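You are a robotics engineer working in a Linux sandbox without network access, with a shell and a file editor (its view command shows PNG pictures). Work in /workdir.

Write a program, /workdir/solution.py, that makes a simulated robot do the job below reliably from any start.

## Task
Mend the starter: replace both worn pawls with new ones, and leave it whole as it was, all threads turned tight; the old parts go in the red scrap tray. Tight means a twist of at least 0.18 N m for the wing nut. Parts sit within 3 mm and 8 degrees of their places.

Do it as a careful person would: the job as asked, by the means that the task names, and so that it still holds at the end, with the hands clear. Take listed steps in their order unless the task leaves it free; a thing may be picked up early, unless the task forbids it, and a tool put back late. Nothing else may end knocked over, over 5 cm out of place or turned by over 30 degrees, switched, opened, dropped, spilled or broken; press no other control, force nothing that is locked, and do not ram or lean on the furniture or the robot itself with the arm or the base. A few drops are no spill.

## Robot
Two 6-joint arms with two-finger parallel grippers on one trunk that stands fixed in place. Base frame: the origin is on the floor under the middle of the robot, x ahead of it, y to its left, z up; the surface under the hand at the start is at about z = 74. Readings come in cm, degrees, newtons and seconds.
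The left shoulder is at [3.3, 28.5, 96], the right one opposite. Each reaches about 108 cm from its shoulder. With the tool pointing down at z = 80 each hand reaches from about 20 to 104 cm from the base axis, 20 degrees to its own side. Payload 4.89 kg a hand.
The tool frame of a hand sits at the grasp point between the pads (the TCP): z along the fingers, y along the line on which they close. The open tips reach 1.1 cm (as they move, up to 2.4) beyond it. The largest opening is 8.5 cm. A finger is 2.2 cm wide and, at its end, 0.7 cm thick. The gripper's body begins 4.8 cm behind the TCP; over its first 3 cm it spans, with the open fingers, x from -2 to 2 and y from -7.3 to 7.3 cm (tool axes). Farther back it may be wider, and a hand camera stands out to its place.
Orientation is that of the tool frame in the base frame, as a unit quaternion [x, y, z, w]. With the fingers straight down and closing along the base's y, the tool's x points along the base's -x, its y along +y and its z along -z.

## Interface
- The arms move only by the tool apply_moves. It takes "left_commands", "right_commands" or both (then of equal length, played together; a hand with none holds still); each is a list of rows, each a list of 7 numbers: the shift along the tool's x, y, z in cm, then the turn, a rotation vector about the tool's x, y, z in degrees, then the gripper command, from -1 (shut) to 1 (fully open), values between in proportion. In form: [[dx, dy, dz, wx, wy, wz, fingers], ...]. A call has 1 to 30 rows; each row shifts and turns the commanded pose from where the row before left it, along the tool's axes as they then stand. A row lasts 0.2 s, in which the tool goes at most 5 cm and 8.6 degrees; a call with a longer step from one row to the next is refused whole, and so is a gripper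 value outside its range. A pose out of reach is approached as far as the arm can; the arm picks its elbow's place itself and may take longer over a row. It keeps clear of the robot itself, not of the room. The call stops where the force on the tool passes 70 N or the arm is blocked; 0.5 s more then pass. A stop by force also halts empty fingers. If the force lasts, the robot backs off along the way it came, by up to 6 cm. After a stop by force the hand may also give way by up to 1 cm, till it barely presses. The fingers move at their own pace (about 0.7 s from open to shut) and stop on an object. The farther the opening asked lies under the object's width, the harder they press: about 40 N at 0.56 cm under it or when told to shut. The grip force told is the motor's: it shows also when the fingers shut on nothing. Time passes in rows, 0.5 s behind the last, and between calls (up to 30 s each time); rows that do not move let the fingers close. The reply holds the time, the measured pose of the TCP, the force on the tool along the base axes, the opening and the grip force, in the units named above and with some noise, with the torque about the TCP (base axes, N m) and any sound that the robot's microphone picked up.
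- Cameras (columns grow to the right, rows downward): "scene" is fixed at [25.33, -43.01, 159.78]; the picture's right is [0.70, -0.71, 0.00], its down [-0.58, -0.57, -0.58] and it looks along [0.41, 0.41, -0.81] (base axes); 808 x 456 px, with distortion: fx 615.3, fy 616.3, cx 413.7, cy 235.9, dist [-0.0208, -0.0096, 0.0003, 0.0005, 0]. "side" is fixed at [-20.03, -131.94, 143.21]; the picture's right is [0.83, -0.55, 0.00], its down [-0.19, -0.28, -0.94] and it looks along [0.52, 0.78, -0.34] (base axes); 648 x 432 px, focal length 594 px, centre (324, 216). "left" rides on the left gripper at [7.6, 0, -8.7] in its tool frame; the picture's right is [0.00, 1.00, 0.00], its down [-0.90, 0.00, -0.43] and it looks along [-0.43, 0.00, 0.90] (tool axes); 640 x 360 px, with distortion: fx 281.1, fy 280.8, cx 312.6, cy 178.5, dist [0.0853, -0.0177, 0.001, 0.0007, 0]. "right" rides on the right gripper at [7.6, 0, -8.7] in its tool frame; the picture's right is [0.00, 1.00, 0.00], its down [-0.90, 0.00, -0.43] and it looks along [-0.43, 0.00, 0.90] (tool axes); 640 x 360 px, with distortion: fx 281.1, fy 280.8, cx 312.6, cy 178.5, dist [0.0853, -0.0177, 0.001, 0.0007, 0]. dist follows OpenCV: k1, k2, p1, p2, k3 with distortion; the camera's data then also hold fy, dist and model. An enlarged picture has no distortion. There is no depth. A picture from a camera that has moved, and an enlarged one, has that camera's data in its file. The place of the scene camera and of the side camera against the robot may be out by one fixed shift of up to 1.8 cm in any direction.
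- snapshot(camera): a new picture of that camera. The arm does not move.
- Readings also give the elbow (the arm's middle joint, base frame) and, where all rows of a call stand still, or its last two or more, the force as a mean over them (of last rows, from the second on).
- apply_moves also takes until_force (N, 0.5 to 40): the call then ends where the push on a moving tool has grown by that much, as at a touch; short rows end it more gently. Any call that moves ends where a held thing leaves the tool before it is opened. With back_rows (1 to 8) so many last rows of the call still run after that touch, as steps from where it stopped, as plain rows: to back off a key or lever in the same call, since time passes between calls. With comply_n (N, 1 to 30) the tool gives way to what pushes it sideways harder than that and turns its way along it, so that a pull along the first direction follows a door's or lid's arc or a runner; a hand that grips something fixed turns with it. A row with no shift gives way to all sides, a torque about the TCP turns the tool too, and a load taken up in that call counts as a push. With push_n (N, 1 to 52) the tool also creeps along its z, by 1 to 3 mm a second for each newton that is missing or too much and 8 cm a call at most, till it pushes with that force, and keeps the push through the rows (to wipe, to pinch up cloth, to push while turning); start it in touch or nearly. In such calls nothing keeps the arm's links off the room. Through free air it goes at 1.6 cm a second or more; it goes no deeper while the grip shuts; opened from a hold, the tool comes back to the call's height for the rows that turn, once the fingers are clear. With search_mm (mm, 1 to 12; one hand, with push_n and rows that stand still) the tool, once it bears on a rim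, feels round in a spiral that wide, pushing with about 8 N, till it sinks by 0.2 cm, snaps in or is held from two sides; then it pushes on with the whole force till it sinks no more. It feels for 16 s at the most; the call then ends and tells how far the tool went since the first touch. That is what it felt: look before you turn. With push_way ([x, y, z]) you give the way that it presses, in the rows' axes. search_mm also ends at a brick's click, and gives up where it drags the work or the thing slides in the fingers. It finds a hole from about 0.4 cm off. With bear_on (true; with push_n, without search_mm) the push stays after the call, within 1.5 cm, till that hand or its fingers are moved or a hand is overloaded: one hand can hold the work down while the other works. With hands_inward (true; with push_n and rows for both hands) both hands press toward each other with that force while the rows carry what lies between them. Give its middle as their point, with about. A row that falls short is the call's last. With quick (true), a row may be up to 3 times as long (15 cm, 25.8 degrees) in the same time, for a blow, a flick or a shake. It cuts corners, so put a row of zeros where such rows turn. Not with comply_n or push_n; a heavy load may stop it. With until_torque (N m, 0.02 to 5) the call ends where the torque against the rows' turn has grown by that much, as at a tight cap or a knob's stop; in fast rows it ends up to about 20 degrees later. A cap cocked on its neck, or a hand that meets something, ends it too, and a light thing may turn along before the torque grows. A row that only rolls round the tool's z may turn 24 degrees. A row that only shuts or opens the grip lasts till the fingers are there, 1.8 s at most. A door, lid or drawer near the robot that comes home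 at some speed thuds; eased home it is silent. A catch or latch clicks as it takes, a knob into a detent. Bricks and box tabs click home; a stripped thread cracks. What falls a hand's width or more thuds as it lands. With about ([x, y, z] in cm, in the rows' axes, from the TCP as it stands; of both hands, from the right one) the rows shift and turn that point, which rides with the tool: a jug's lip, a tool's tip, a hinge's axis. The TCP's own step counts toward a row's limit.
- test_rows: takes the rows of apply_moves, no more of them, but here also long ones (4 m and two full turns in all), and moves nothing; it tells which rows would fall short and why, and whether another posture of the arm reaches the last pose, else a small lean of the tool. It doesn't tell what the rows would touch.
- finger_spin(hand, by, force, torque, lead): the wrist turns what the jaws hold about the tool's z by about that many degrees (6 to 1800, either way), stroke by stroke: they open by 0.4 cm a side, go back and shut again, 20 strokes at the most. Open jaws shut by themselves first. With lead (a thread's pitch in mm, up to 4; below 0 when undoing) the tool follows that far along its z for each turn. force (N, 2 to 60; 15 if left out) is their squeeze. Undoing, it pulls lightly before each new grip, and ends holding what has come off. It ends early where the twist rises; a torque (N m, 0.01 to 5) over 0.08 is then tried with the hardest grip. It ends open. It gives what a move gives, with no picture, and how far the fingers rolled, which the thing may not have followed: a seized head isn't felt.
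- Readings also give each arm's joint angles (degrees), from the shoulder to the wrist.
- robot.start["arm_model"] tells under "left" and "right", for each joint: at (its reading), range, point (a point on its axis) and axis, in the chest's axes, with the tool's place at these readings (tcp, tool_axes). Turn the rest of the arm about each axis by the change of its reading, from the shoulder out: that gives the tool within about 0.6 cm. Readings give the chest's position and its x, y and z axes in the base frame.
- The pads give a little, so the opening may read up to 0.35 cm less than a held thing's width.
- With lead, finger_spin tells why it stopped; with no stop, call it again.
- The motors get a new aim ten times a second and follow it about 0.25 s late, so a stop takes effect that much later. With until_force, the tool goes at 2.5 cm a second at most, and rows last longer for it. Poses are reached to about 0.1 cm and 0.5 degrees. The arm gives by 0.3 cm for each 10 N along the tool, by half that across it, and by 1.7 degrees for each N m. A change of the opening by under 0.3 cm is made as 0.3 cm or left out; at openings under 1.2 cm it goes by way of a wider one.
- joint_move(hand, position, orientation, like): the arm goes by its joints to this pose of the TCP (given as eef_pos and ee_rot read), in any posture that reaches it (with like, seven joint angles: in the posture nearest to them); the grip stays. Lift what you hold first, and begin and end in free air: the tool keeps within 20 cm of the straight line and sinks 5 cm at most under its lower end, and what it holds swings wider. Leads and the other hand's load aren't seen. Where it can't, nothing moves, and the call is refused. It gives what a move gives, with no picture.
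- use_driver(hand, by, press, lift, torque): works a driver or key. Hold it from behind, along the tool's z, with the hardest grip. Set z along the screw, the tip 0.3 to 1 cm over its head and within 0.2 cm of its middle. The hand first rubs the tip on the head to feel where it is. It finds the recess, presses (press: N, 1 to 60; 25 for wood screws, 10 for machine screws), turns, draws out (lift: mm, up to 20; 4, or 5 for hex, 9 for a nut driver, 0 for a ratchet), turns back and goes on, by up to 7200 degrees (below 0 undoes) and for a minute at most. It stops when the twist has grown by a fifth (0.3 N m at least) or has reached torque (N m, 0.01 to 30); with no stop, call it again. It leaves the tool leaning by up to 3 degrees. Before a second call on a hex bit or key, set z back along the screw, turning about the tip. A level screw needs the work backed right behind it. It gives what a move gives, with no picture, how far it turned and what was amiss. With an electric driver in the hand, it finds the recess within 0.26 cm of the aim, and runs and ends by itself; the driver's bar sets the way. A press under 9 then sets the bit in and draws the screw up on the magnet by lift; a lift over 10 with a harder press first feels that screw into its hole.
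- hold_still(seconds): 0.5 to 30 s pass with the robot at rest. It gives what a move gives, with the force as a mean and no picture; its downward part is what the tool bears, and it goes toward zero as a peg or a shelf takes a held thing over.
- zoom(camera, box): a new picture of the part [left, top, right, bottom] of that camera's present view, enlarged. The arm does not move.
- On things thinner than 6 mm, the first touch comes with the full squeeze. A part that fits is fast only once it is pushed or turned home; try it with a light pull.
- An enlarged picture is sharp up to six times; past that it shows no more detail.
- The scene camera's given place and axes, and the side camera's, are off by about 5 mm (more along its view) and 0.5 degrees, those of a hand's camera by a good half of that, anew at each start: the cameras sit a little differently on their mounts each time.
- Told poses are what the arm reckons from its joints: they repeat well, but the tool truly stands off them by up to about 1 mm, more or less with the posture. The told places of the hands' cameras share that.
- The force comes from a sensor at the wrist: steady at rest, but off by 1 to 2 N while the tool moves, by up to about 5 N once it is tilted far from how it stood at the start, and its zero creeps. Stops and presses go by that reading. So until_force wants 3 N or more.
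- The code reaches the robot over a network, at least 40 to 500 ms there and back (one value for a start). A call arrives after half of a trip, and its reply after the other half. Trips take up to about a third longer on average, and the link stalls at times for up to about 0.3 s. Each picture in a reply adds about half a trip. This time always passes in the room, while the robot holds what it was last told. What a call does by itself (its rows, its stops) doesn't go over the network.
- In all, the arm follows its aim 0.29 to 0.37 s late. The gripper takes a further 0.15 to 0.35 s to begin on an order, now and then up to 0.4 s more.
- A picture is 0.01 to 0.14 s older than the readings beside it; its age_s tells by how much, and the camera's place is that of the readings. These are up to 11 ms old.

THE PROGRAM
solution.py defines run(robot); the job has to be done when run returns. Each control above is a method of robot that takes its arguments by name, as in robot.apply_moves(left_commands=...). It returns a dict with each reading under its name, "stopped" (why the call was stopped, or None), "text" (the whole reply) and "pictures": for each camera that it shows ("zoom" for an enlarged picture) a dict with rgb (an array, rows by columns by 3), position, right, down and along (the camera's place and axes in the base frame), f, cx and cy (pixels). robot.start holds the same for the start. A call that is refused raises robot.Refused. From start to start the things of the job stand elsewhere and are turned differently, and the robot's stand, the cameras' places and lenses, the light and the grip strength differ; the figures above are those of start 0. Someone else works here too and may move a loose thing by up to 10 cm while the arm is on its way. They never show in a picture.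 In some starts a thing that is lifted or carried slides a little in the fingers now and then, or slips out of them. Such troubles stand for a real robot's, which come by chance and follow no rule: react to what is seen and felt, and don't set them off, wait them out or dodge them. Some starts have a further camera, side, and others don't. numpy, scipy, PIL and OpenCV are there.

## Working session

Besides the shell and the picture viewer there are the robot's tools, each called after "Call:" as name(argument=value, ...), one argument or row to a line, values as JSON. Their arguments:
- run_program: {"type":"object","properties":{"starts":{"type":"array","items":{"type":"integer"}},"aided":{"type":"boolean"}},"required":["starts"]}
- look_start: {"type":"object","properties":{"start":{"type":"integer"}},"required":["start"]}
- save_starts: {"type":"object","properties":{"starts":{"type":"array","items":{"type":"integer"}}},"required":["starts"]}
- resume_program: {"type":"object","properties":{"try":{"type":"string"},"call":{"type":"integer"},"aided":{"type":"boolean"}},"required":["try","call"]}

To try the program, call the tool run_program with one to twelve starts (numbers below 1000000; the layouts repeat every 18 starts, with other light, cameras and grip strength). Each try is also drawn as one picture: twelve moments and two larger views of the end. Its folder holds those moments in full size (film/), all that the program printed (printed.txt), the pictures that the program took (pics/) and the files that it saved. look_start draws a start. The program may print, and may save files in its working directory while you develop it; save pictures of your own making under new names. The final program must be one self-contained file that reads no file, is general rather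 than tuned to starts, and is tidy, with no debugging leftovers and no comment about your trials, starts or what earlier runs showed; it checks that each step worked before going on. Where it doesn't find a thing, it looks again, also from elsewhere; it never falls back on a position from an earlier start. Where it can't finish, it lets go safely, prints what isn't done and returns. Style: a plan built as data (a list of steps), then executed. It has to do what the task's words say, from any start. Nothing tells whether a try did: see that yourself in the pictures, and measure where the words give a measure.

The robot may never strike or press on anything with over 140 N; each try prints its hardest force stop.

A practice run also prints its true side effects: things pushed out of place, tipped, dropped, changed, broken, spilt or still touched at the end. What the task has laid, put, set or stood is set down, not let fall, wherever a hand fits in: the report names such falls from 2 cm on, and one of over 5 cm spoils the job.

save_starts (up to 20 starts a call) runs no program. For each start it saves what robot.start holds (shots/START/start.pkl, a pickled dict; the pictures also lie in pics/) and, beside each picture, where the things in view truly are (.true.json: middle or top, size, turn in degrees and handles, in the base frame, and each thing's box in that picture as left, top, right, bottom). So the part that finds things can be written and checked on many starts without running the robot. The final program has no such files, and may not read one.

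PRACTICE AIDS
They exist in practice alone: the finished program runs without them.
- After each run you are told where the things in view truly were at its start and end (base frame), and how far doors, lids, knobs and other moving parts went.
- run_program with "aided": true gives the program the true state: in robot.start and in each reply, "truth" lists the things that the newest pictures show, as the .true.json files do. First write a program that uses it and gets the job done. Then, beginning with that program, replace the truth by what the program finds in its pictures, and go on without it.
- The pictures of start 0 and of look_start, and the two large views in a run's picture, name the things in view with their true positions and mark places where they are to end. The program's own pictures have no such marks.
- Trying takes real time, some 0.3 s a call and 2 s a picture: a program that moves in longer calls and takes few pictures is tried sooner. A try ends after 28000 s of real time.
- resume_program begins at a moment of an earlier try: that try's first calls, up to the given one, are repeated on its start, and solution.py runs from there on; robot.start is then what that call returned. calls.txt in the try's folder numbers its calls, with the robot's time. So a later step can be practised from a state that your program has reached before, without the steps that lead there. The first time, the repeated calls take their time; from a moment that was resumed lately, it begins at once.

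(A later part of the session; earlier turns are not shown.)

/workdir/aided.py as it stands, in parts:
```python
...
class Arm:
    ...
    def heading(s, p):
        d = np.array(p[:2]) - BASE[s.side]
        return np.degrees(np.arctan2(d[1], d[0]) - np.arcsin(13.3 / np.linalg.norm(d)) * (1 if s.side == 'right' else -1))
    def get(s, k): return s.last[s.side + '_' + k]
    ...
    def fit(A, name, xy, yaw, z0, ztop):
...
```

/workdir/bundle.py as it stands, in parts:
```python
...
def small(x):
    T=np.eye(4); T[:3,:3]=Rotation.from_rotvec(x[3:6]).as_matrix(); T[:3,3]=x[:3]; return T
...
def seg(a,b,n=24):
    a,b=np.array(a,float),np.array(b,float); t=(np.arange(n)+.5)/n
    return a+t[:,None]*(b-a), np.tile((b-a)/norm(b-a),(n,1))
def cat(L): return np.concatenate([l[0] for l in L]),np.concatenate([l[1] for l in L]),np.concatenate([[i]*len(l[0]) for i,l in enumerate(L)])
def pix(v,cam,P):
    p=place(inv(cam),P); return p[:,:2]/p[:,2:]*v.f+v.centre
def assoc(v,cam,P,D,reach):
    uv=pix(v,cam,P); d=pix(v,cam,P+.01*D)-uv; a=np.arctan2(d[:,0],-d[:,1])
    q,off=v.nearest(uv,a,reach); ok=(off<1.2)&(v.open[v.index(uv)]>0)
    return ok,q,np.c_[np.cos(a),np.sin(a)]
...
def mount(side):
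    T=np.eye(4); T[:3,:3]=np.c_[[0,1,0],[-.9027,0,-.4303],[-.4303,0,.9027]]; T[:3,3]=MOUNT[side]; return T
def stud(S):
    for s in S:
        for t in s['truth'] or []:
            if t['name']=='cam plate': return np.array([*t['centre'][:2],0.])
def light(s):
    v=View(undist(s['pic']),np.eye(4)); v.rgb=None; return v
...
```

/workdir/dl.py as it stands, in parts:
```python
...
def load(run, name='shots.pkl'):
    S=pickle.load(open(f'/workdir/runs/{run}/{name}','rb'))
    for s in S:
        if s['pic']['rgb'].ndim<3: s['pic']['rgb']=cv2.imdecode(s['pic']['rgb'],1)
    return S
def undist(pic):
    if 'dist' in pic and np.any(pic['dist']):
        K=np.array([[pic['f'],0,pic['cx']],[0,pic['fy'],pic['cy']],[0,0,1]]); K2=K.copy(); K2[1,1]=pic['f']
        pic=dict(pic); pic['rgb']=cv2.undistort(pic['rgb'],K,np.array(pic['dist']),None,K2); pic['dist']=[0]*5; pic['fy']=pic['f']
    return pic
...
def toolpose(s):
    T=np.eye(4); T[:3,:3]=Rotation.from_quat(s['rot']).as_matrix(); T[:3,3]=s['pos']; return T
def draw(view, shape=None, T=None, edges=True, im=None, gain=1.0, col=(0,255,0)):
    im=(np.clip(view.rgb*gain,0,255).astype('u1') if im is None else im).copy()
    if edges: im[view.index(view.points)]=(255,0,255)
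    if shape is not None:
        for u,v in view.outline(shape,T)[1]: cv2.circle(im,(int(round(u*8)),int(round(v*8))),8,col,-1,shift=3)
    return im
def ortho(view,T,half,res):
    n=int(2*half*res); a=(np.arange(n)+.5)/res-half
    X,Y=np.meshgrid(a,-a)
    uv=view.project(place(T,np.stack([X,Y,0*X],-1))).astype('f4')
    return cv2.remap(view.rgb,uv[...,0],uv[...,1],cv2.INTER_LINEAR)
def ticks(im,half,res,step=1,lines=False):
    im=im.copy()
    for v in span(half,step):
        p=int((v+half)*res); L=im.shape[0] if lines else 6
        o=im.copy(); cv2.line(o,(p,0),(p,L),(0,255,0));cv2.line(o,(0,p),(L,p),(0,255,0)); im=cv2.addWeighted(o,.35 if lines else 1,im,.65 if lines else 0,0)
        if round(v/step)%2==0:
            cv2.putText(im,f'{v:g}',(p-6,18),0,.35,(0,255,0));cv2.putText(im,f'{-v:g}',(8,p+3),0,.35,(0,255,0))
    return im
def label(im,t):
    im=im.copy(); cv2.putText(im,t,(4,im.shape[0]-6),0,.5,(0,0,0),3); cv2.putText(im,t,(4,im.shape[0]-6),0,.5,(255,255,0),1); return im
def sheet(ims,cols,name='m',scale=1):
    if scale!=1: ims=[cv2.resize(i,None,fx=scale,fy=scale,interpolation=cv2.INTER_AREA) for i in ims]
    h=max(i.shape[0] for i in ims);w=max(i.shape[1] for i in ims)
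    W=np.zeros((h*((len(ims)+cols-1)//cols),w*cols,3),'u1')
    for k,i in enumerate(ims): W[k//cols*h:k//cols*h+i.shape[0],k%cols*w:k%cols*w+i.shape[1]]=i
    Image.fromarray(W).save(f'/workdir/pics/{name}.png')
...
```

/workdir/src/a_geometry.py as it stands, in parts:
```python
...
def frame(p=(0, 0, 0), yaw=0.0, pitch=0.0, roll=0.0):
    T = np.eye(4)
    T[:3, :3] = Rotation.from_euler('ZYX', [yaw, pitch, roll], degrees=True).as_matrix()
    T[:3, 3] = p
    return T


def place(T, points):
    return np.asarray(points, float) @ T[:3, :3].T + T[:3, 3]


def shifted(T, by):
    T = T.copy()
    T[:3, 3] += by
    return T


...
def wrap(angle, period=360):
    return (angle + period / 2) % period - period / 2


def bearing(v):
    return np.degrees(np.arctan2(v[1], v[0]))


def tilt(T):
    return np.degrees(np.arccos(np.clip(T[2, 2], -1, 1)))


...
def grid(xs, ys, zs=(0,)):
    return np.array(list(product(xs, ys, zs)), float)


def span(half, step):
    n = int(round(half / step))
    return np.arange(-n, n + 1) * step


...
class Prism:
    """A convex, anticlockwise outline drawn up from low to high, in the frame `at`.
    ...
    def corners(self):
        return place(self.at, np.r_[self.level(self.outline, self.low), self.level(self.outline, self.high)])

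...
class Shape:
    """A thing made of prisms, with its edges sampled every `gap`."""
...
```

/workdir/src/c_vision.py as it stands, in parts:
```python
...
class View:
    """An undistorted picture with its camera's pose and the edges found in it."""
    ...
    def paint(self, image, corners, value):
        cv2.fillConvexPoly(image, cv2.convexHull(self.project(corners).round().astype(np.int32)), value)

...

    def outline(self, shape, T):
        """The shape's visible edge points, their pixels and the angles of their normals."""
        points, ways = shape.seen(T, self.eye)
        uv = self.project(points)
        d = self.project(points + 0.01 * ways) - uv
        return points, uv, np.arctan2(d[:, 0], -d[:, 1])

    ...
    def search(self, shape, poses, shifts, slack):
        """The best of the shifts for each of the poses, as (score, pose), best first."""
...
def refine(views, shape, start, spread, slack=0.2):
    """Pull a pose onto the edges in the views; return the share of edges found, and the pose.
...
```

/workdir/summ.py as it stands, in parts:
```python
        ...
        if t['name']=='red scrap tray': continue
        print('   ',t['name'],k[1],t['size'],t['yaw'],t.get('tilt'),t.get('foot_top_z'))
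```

View /workdir/pics/m.png

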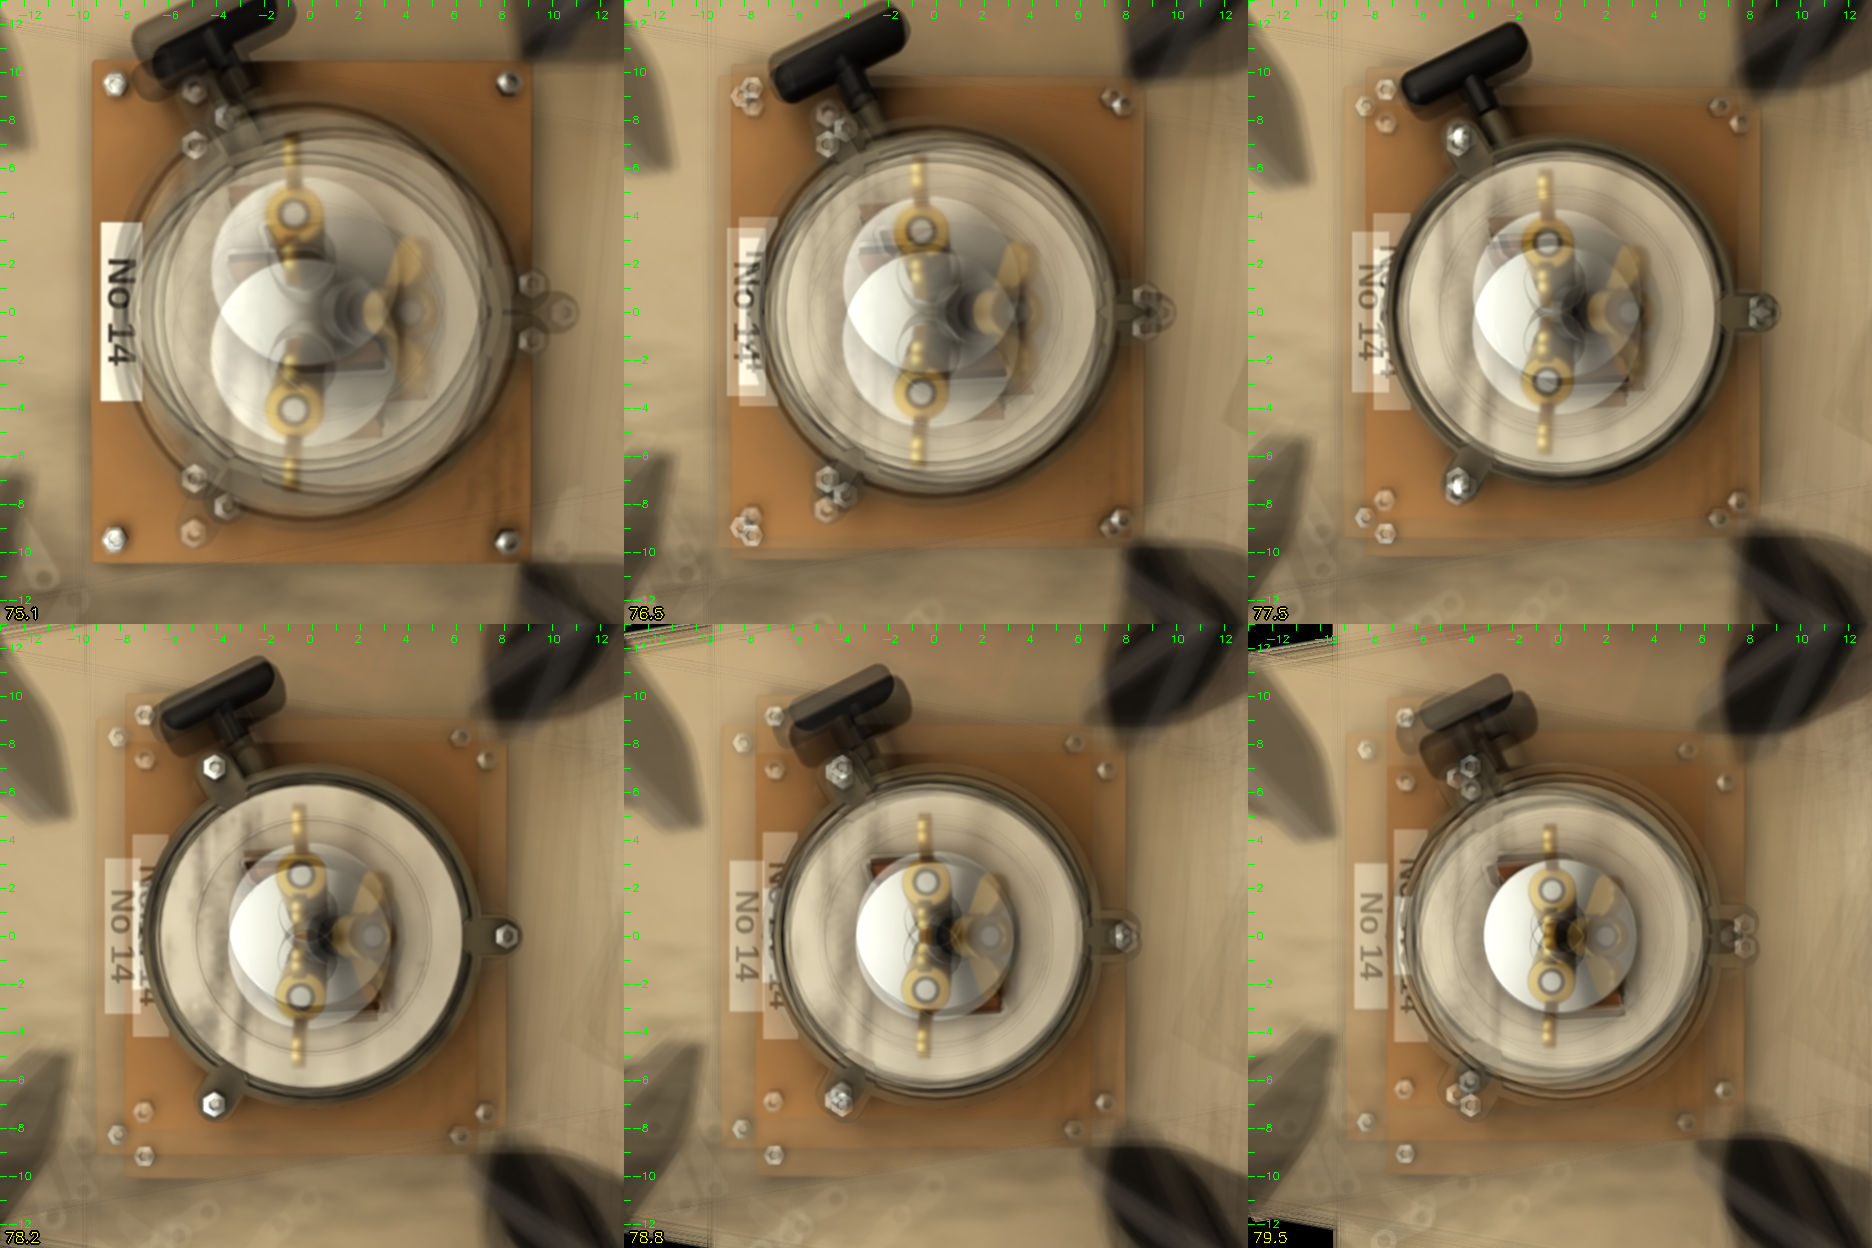

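View /workdir/pics/m2.png

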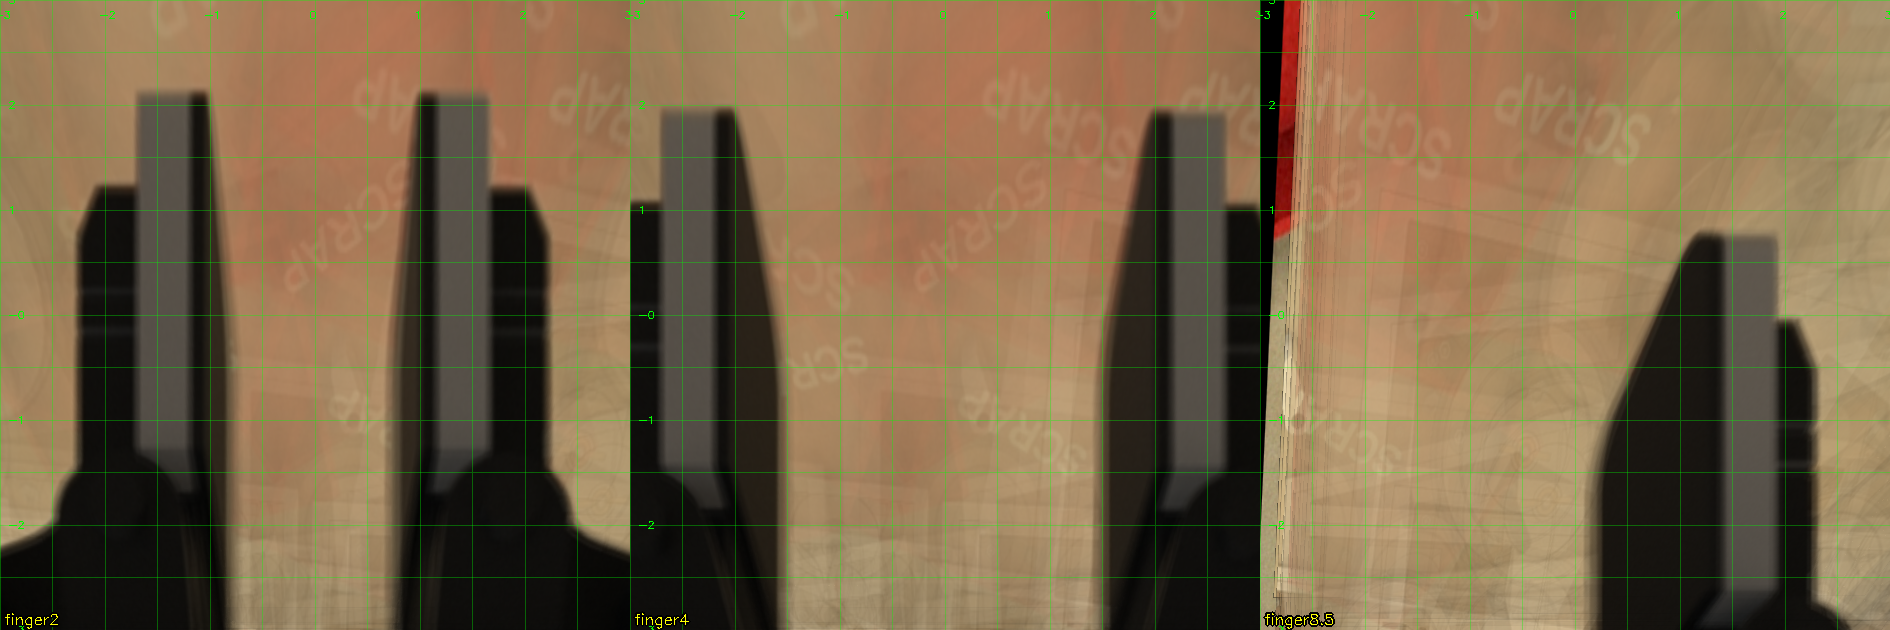

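```bash
cd /workdir && cat > t2.py <<'EOF'
from bundle import *
cal=pickle.load(open('cal011.pkl','rb'))
def fingers(g,w):
    L=[]
    for s in (1,-1):
        a,b=s*(w/2+g[0]),s*(w/2+g[1]); z0,z1=g[2],g[3]; x=g[4]
        L+=[seg([x,a,z0],[x,a,z1],30),seg([x,b,z0],[x,b,z1],30),seg([x,a,z0],[x,b,z0],8),seg([x,a,z1],[x,b,z1],8)]
    return cat(L)
for tag,g0 in (('finger8.5',[.17,.67,-2.6,.78,1.1]),('finger4',[.16,.66,-1.45,1.95,1.1]),('finger6',[.16,.66,-1.8,1.6,1.1])):
    data=[]
    for (r,side),x in cal.items():
        data.append(dict(r=r,side=side,x=x,V=[(light(s),s['width']) for s in load(f'011_start{r}') if s['side']==side and s['tag']==tag]))
    g=np.array(g0)
    def res(d,x,g,A): return np.concatenate([((pix(v,mount(d['side'])@small(x),fingers(g,w)[0][ok])-q[ok])*n[ok]).sum(1) for (v,w),(ok,q,n) in zip(d['V'],A)])
    def asc(d,x,reach): return [assoc(v,mount(d['side'])@small(x),*fingers(g,w)[:2],reach) for v,w in d['V']]
    for d in data: d['y']=d['x'][:6].copy()
    for it in range(6):
        for d in data:
            d['A']=asc(d,d['y'],(7,5,4,3,3,3)[it])
        # joint: geometry + cameras tied loosely to the bundle's
        def allres(p):
            return np.concatenate([np.r_[res(d,p[5+6*i:11+6*i],p[:5],d['A']),(p[5+6*i:8+6*i]-d['x'][:3])/.04,(p[8+6*i:11+6*i]-d['x'][3:6])/.001] for i,d in enumerate(data)])
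        if it in (0,3,5):
            p=least_squares(allres,np.r_[g,np.concatenate([d['y'] for d in data])],loss='soft_l1',max_nfev=3,x_scale='jac').x
            g=p[:5]
            for i,d in enumerate(data): d['y']=p[5+6*i:11+6*i]
    print(tag,g, 'diff to bundle',np.std([d['y']-d['x'][:6] for d in data],0),np.mean([d['y']-d['x'][:6] for d in data],0))
    E=[]
    for d in data:
        x=least_squares(lambda x:np.r_[res(d,x,g,d['A']),x[:3]/.12,x[3:6]/.002],d['y'],loss='soft_l1',x_scale='jac').x
        e=[]
        for P in ([0,0,2],[0,0,7.],[0,0,25.]):
            A,B=mount(d['side'])@small(x),mount(d['side'])@small(d['x'])
            ray=A[:3,:3]@place(inv(B),P); Q=A[:3,3]+ray*(P[2]-A[2,3])/ray[2]; e+=list((Q-P)[:2])
        E.append(e+[(A-B)[2,3]])
    print(' err mean',np.mean(E,0),'\n std',np.std(E,0),'\n max',abs(np.array(E)).max(0))
EOF
time python t2.py
```

```text
finger8.5 [ 0.17  0.67 -2.6   0.78  1.1 ] diff to bundle [0. 0. 0. 0. 0. 0.] [0. 0. 0. 0. 0. 0.]
 err mean [ 0.002  0.007 -0.001  0.001 -0.002 -0.02   0.017] 
 std [0.019 0.017 0.016 0.014 0.037 0.047 0.027] 
 max [0.041 0.045 0.038 0.044 0.07  0.13  0.074]
finger4 [ 0.16  0.66 -1.45  1.95  1.1 ] diff to bundle [0. 0. 0. 0. 0. 0.] [0. 0. 0. 0. 0. 0.]
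 err mean [ 0.006  0.012  0.015  0.007  0.046 -0.014 -0.012] 
 std [0.022 0.02  0.017 0.013 0.046 0.047 0.034] 
 max [0.056 0.048 0.05  0.039 0.108 0.118 0.067]
finger6 [ 0.16  0.66 -1.8   1.6   1.1 ] diff to bundle [0. 0. 0. 0. 0. 0.] [0. 0. 0. 0. 0. 0.]
 err mean [ 0.012  0.011  0.015  0.005  0.04  -0.016  0.008] 
 std [0.023 0.017 0.018 0.012 0.042 0.055 0.033] 
 max [0.067 0.043 0.055 0.03  0.099 0.133 0.076]
real	0m19.493s
user	0m21.308s
sys	0m0.345s
```

```bash
cd /workdir
cat > t3.py <<'EOF'
from bundle import *
cal=pickle.load(open('cal011.pkl','rb'))
class V0:
    def __init__(s,pic,cam): s.rgb=pic['rgb']; s.f=pic['f']; s.centre=np.array([pic['cx'],pic['cy']]); s.cam=cam
    def project(s,P):
        p=place(inv(s.cam),P); return p[...,:2]/p[...,2:]*s.f+s.centre
def run010(r): return load('009_start0' if r==0 else f'010_start{r}')
def cam(r,s): 
    x=cal[r,s['side']]; return toolpose(s)@mount(s['side'])@small(x)
def avg(vs,T,half,res,gain=1.5):
    A=np.array([ortho(v,T,half,res) for v in vs]).astype('f4'); W=(A.sum(-1,keepdims=True)>0)
    return np.clip(A.sum(0)/np.maximum(W.sum(0),1)*gain,0,255).astype('u1')
if __name__=='__main__':
    G={}
    for r in (0,1,2,3,4,5,6,9,12):
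        S=run010(r); c=stud(S)
        for s in S:
            if (r,s['side']) not in cal: continue
            C=shifted(cam(r,s),-c-cal[r,s['side']][6:9])
            if norm(s['aim'][:2]-c[:2])>5: continue
            if 'pawl' in s['tag'] and s['aim'][1]>c[1]: C=frame(yaw=180)@C
            yaw=bearing(toolpose(s)[:3,1])-90
            G.setdefault(s['tag']+(str(round(yaw/100)) if s['tag']=='calnut' else ''),[]).append(V0(s['pic'],C))
    print({k:len(v) for k,v in G.items()})
    h,res=2.4,130
    o=lambda vs,T,t,g=1.5: label(ticks(avg(vs,T,h,res,g),h,res,.5,True),t)
    side=np.eye(4); side[:3]=np.c_[[0,-1,0],[0,0,1],[-1,0,0],[-.17,0,83.2]]
    ims=[o(G['before:worn pawl'],frame([1,-2.5,79.3]),'worn 79.3, x0=1',2),o(G['target:new pawl'],frame([1,-2.5,78.45]),'pocket 78.45',1.2),o(G['target:new pawl'],frame([1,-2.5,79.2]),'pin 79.2',1.2),
      o(G['calnut0'],side,'nut side z0=83.2'),o(G['calnut0']+G['calnut1']+G['calnut-1'],frame([0,0,83.35]),'nut 83.35'),o(G['before:cam plate']+G['fitted:cam plate'],frame([0,0,80.6]),'hub 80.6')]
    sheet(ims,3)
EOF
python t3.py
```

```text
{'survey': 9, 'cal': 27, 'calnut0': 9, 'calnut-1': 9, 'calnut-3': 9, 'lifted:wing nut': 9, 'wide:brake spring': 8, 'before:brake spring': 8, 'gripped:brake spring': 8, 'lifted:brake spring': 8, 'wide:cam plate': 8, 'before:cam plate': 8, 'gripped:cam plate': 8, 'lifted:cam plate': 8, 'wide:worn pawl': 15, 'before:worn pawl': 15, 'gripped:worn pawl': 15, 'lifted:worn pawl': 15, 'arrived:new pawl': 11, 'target:new pawl': 11, 'above:new pawl': 11, 'fitted:new pawl': 11, 'arrived:cam plate': 5, 'target:cam plate': 5, 'above:cam plate': 5, 'fitted:cam plate': 5, 'arrived:brake spring': 5, 'target:brake spring': 5, 'above:brake spring': 5, 'fitted:brake spring': 5, 'arrived:wing nut': 5, 'target:wing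 nut': 5, 'above:wing nut': 5, 'turned:wing nut': 20, 'end': 5}Traceback (most recent call last):
  File "/workdir/t3.py", line 29, in <module>
    o(G['calnut0'],side,'nut side z0=83.2'),o(G['calnut0']+G['calnut1']+G['calnut-1'],frame([0,0,83.35]),'nut 83.35'),o(G['before:cam plate']+G['fitted:cam plate'],frame([0,0,80.6]),'hub 80.6')]
                                                           ~^^^^^^^^^^^
KeyError: 'calnut1'
```

View /workdir/pics/m.png

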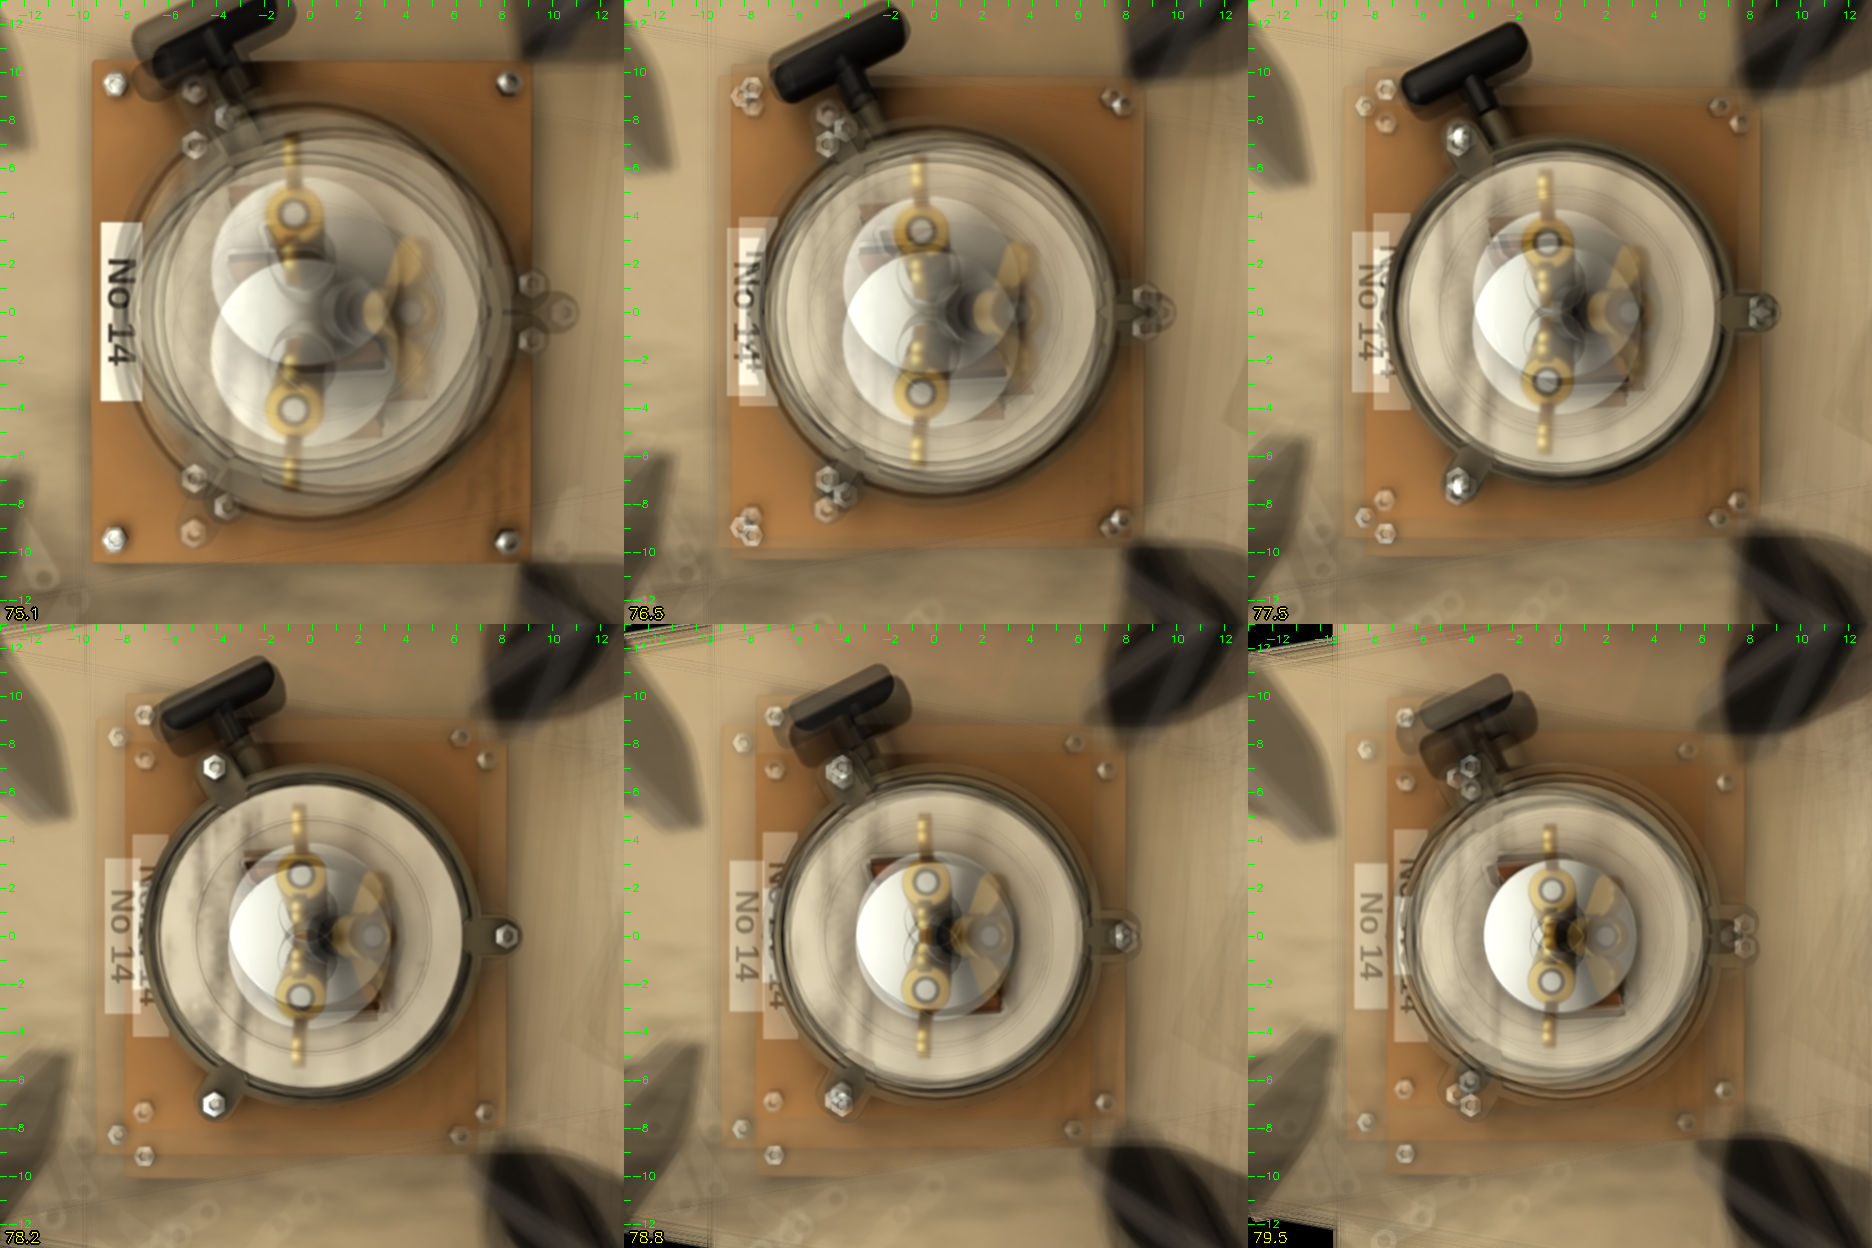

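```bash
cd /workdir && sed -i "s/G\['calnut1'\]/G['calnut-3']/; /print({k:len/d" t3.py && python t3.py && echo ok
```

```text
ok
```

View /workdir/pics/m.png

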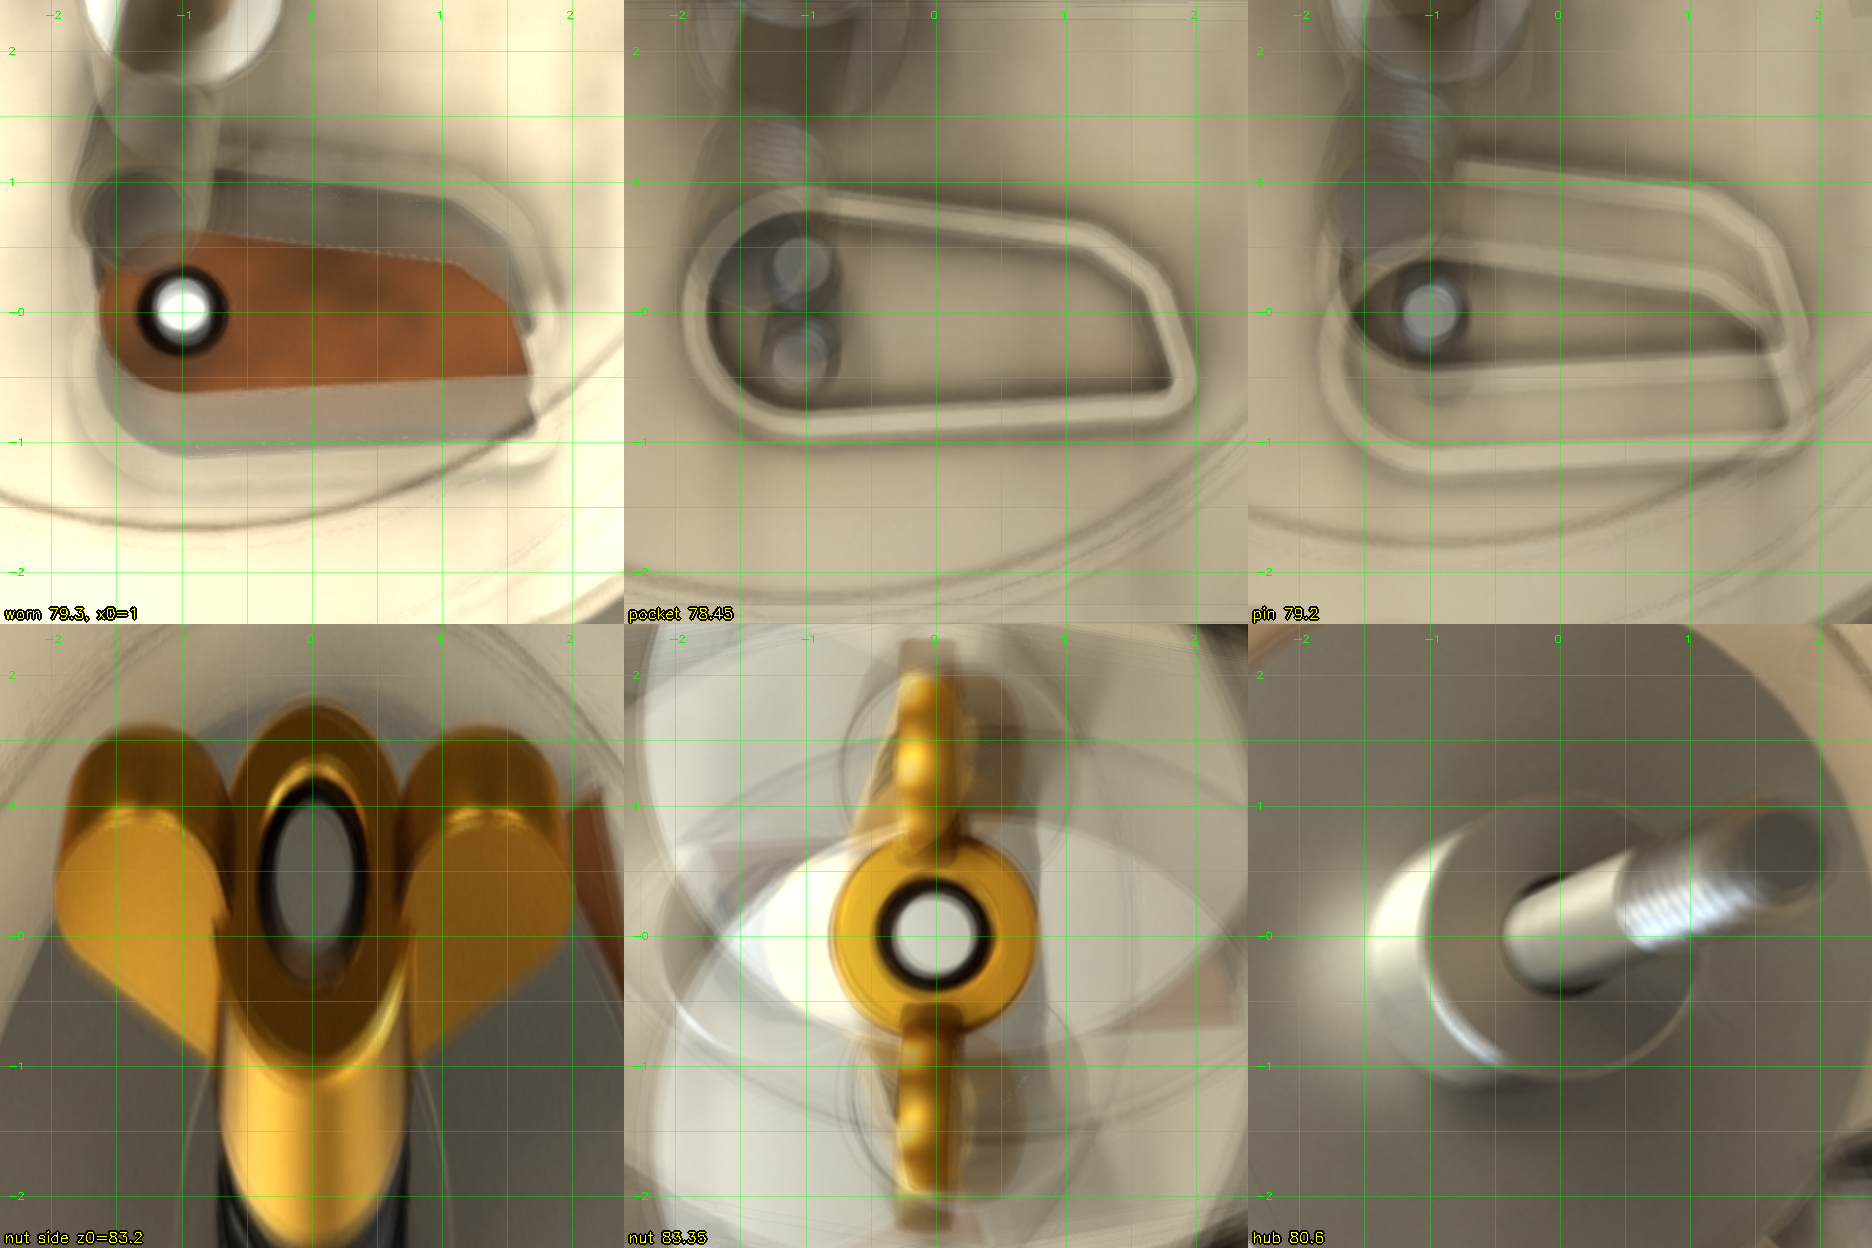

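```bash
cd /workdir && cat > src/b_things.py <<'EOF'


# ---------------------------------------------------------------- what the things look like

@dataclass
class Hold:
    """A way to pinch a part: along `axis` at `point`, with the finger tips `depth` below it."""
    axis: tuple
    point: tuple
    width: float
    depth: float
    exact: bool = False


@dataclass
class Kind:
    """A sort of part. `downs` are the sides it can rest on, the upright one first.

    `period` is the turn about its axis after which it looks the same (0: round).
    `coloured` judges its red, green and blue, each as a share of the table's.
    """
    shape: Shape
    downs: list
    period: int
    holds: list
    coloured: object

    def rests(self, level):
        """Its poses on a flat surface at this height, for every side and heading."""
        poses = []
        for down in self.downs:
            T = frame()
            T[:3, :3] = Rotation.align_vectors([0, 0, -1], down)[0].as_matrix()
            T[2, 3] = level - self.bottom(T)
            period = self.period if down[:2] == (0, 0) else 360
            poses += [frame(yaw=yaw) @ T for yaw in range(0, max(period, 1), 10)]
        return poses

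    def bottom(self, T):
        return place(T, self.shape.corners)[:, 2].min()


def all_round(z, width, depth, exact):
    return [Hold((x, y, 0), (0, 0, z), width, depth, exact) for x, y in arc(1, end=165)]


def pawl(at=frame()):
    outline = np.r_[arc(0.64, (-1.03, 0), 90, 270), [[1.67, -0.48], [1.5, 0.08], [1.08, 0.39]]]
    return Prism(outline, -0.55, 0.55, marks=(arc(0.36, (-1.03, 0)),), at=at)


def pawl_kind(coloured):
    holds = [Hold((1, 0, 0), (0, 0, 0), 3.35, 0.2, True), Hold((0, 1, 0), (-0.2, 0, 0), 1.25, 0.2),
             Hold((0, 0, 1), (0, 0, 0), 1.1, 0.3)]
    return Kind(Shape(0.08, pawl()), [(0, 0, -1), (0, 0, 1), (0.06, -1, 0), (0.12, 1, 0)], 360, holds, coloured)


WING = np.r_[[[0.66, -0.97]], arc(0.68, (1.32, 0.3), -45, 180)]
NEW_PAWL = pawl_kind(lambda r, g, b: r < 1.3 * g)
WORN_PAWL = pawl_kind(lambda r, g, b: r > 1.3 * g)
WING_NUT = Kind(
    Shape(0.08, Prism(arc(0.75), -1.0, 0.1, marks=(arc(0.43),)),
          *[Prism(WING, -0.19, 0.19, at=frame(yaw=yaw, roll=90)) for yaw in (0, 180)]),
    [(0, 0, -1), (0, 0, 1), (0.2, 1, 0), (-0.2, 1, 0)], 180,
    [Hold((0, 1, 0), (0, 0, -0.45), 1.5, 0.3, True), Hold((1, 0, 0), (0, 0, 0.28), 4.0, 0.5),
     Hold((0, 0, 1), (0, 0, 0), 2.0, 0.4)],
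    lambda r, g, b: b < 0.6 * r)
SPRING = Kind(
    Shape(0.06, Prism(arc(0.75), -0.8, 0.8)), [(0, 0, -1), (1, 0, 0)], 0,
    all_round(0, 1.5, 0.5, True) + [Hold((0, 0, 1), (0, 0, 0), 1.6, 0.45)],
    lambda r, g, b: r < 0.3)
CAM_PLATE = Kind(
    Shape(0.12, Prism(arc(3.15, end=354, step=6), -0.65, -0.45, 'tb'),
          Prism(arc(1.1), -0.65, 0.65, 'ts', (arc(0.45),)), Prism(arc(0.45), -0.65, 0, 'b')),
    [(0, 0, -1), (0, 0, 1)], 0,
    all_round(0.1, 2.2, 0.25, True) + all_round(-0.55, 6.3, 0.5, False),
    lambda r, g, b: True)

# The starter's frame is on the table under its stud; the seats are given in the reel's frame.
REEL_TOP, PIN_TOP, STUD_TOP, THREAD_PITCH = 4.2, 5.25, 9.25, 0.125
PAWL_SEATS = [frame(yaw=yaw) @ frame((1.03, -2.5, 4.75)) for yaw in (0, 180)]
PLATE_SEAT, SPRING_SEAT, NUT_SEAT = frame((0, 0, 5.95)), frame((0, 0, 7.4)), frame((0, 0, 9.2))
PAWL_PAIR = Shape(0.1, *[pawl(seat) for seat in PAWL_SEATS])
PINS = Shape(1, *[Prism(arc(0.28, (0, y)), REEL_TOP, PIN_TOP, '') for y in (-2.5, 2.5)])
STARTER = Shape(
    0.3,
    Prism(box(-9.17, 9.17, -10.45, 10.45), 0, 1.1, 't', (box(-8.8, -7.1, -3.72, 3.72),)),
    Prism(arc(7.15, end=354, step=6), 1.1, 3.7, 't'),
    Prism(arc(6.28, end=354, step=6), 1.1, REEL_TOP, 't'),
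    *[Prism(arc(0.65, (x, y), step=30), 1.1, REEL_TOP - 0.3, 't') for x, y in arc(8.1, step=120)],
    Prism(box(-2.85, 2.85, -0.75, 0.75), 2.6, 4.1, '', at=frame((-3.95, 10.3, 0), 27)),
    Prism(box(-0.5, 0.5, -3.5, 0), 2.8, 3.8, '', at=frame((-3.95, 10.3, 0), 24)),
    Prism(arc(0.75, step=30), REEL_TOP, 5.3, ''),
    Prism(arc(0.4, step=30), REEL_TOP, STUD_TOP, ''))

TRAY_FLOOR, TRAY_RIM = 0.4, 3.0
TRAY = Shape(0.4, Prism(box(-7.5, 7.5, -5.5, 5.5), 0, TRAY_RIM, 'ts', (box(-7.1, 7.1, -5.1, 5.1),)))

# In the tool's frame: the light side faces of the fully open fingers.
FINGER_FACES = Shape(0.08, *[Prism(box(-0.78, 2.6, y - 0.25, y + 0.25), 1.0, 1.1, 't', at=frame(pitch=90))
                             for y in (-4.67, 4.67)])


def finger_tips(width):
    """How far the finger tips reach beyond the TCP at this opening."""
    return np.interp(width, [0, 1.3, 2, 4, 6, 8.5], [2.38, 2.42, 2.40, 2.23, 1.87, 1.08])


def finger_blocks(width):
    """The fingers as blocks in the tool's frame: x half-width, y from, y to, z from, z to."""
    tip, y = finger_tips(width), width / 2
    return [(1.1, y, y + 0.7, tip - 3.7, tip), (0.75, y + 0.7, y + 1.3, tip - 3.7, tip - 0.9),
            (1.4, y, y + 1.5, -4.8, tip - 3.7), (1.95, y, max(y + 3, 6.3), -4.8, tip - 5.2)]


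def hand_points(width):
    """Points in the tool's frame on the fingers, the gripper's body and its camera."""
    def block(x, y0, y1, z0, z1):
        return grid(*[np.linspace(a, b, 2 + int((b - a) / 0.7)) for a, b in ((-x, x), (y0, y1))], (z0, z1))
    half = np.concatenate([block(*b) for b in finger_blocks(width)])
    return np.r_[half, half * [1, -1, 1], grid((-2, 0, 2), span(7.3, 0.9), (-4.8,)),
                 grid(span(4, 1), span(4, 1), (-8,)), grid(np.arange(5, 10.1), span(4.5, 0.9), (-7.2, -10))]
EOF
cat >> src/c_vision.py <<'EOF'


RESTING, LEANING = (1, 1, 0.03, 0.7, 0.7, 20), (1, 1, 0.4, 12, 12, 20)


def match(view, kind, poses, shifts, spread, slack=0.25):
    """The best fit of a part among these poses and shifts, as (score, pose)."""
    fits = [refine([view], kind.shape, T, spread, slack) for _, T in view.search(kind.shape, poses, shifts, slack)[:6]]
    return max(fits, key=lambda fit: fit[0])
EOF
python - <<'EOF'
s=open('/workdir/src/c_vision.py').read()
s=s.replace('''    def outline(self, shape, T):''','''    def colour(self, shape, T):
        inside = np.zeros_like(self.open)
        for prism in shape.prisms:
            self.paint(inside, place(T, prism.corners()), 1)
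        pixels = self.rgb[inside * self.open > 0]
        return np.median(pixels, 0) if len(pixels) else np.zeros(3)

    def outline(self, shape, T):''')
open('/workdir/src/c_vision.py','w').write(s)
EOF
cat > t4.py <<'EOF'
from t3 import *
import sys,time
KINDS={'new pawl':NEW_PAWL,'worn pawl':WORN_PAWL,'wing nut':WING_NUT,'brake spring':SPRING,'cam plate':CAM_PLATE}
def blinds(tool,w):
    return [place(tool,grid((-x,x),(s*y0,s*y1),(z0,z1))) for x,y0,y1,z0,z1 in finger_blocks(w) for s in (1,-1)]
def mkview(r,s): return View(undist(s['pic']),cam(r,s),blinds(toolpose(s),s['width']))
def truepose(s,name):
    t=min([t for t in s['truth'] if t['name']==name],key=lambda t:norm(np.array(t['centre'])-s['aim']))
    return frame([*t['centre'][:2],t['foot_top_z'][0]+t['size'][2]/2],t['yaw']+(90 if 'pawl' in name else 0)),t
def cases(prefixes):
    for r in (0,1,2,3,4,5,6,9,12):
        for s in run010(r):
            if ':' not in s['tag'] or (r,s['side']) not in cal: continue
            a,name=s['tag'].split(':')
            if a not in prefixes or not any(t['name']==name for t in s['truth']): continue
            T,t=truepose(s,name)
            if t['tilt']>3 or norm(T[:2,3]-s['aim'][:2])>1: continue
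            yield r,s,name,T
if __name__=='__main__':
    R={}; worst={}
    for r,s,name,T in cases(('before','put','fitted')):
        v=mkview(r,s); k=KINDS[name]; t0=time.time()
        poses=[shifted(P,[T[0,3]+.43,T[1,3]-.37,0]) for P in k.rests(k.bottom(T))]
        sc,P=match(v,k,poses,grid(span(1.5,.15),span(1.5,.15)),RESTING)
        dy=wrap(bearing(P[:3,0])-bearing(T[:3,0]),k.period) if k.period else 0
        key=name+(' seat' if T[2,3]>77 else '')
        R.setdefault(key,[]).append([sc,*(P-T)[:3,3],dy,tilt(P),time.time()-t0,*v.colour(k.shape,P)])
        if sc<worst.get(key,(9,))[0]: worst[key]=(sc,label(draw(v,k.shape,P,gain=1.3),f'{r} {s["tag"]} {sc:.2f}'))
    for k,a in R.items():
        a=np.array(a); print(k,len(a),'score',a[:,0].mean().round(2),a[:,0].min().round(2),'err mean',a[:,1:6].mean(0),'max',abs(a[:,1:6]).max(0),'t',a[:,6].mean().round(2))
        print('     r/g',np.percentile(a[:,7]/(a[:,8]+.1),[0,50,100]),'b/r',np.percentile(a[:,9]/(a[:,7]+.1),[0,50,100]),'r',np.percentile(a[:,7],[0,50,100]))
    sheet([w[1] for w in worst.values()],4,scale=.75)
EOF
python t4.py
```

```text
wing nut 13 score 0.88 0.84 err mean [-0.012 -0.022  0.053 -0.326 14.707] max [  0.331   0.268   0.069   0.619 179.62 ] t 0.2
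     r/g [1.62  1.697 2.044] b/r [0.064 0.081 0.111] r [36. 50. 57.]
brake spring seat 12 score 0.63 0.51 err mean [-0.066 -0.039 -0.013  0.     8.51 ] max [ 0.24   0.165  0.041  0.    90.17 ] t 0.11
     r/g [0.945 1.062 1.16 ] b/r [0.758 0.881 1.047] r [17.  26.5 36. ]
brake spring 11 score 0.76 0.68 err mean [ 0.023 -0.017 -0.024  0.     1.286] max [0.15  0.086 0.058 0.    2.666] t 0.09
     r/g [0.82  1.089 1.311] b/r [0.617 0.811 0.98 ] r [ 5. 11. 13.]
cam plate seat 13 score 0.9 0.85 err mean [-0.034 -0.029  0.106  0.     0.419] max [0.114 0.125 0.129 0.    0.627] t 0.06
     r/g [0.981 1.065 1.143] b/r [0.717 0.799 0.927] r [56. 77. 98.]
cam plate 13 score 0.93 0.86 err mean [-0.002 -0.017  0.025  0.     0.653] max [0.061 0.075 0.069 0.    0.874] t 0.05
     r/g [0.998 1.075 1.162] b/r [0.696 0.796 0.898] r [50. 70. 83.]
worn pawl seat 15 score 0.88 0.8 err mean [ 0.006  0.005  0.003 -0.39   0.57 ] max [0.057 0.057 0.016 0.633 0.96 ] t 0.21
     r/g [1.468 1.571 1.736] b/r [0.277 0.345 0.439] r [45. 54. 75.]
worn pawl 13 score 0.97 0.94 err mean [-0.02   0.016 -0.007 -0.491  0.334] max [0.076 0.074 0.021 1.031 0.731] t 0.21
     r/g [1.684 1.86  1.952] b/r [0.195 0.243 0.285] r [33. 45. 60.]
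new pawl 12 score 0.99 0.97 err mean [ 0.022  0.019  0.    -0.27   0.284] max [0.102 0.085 0.017 0.67  0.415] t 0.23
     r/g [1.006 1.039 1.15 ] b/r [0.704 0.813 0.94 ] r [122.  149.5 187. ]
new pawl seat 11 score 0.91 0.83 err mean [ 0.002 -0.001 -0.004 -0.081  0.686] max [0.109 0.112 0.028 0.432 1.772] t 0.21
     r/g [1.022 1.038 1.12 ] b/r [0.727 0.819 0.905] r [158. 182. 192.]
```

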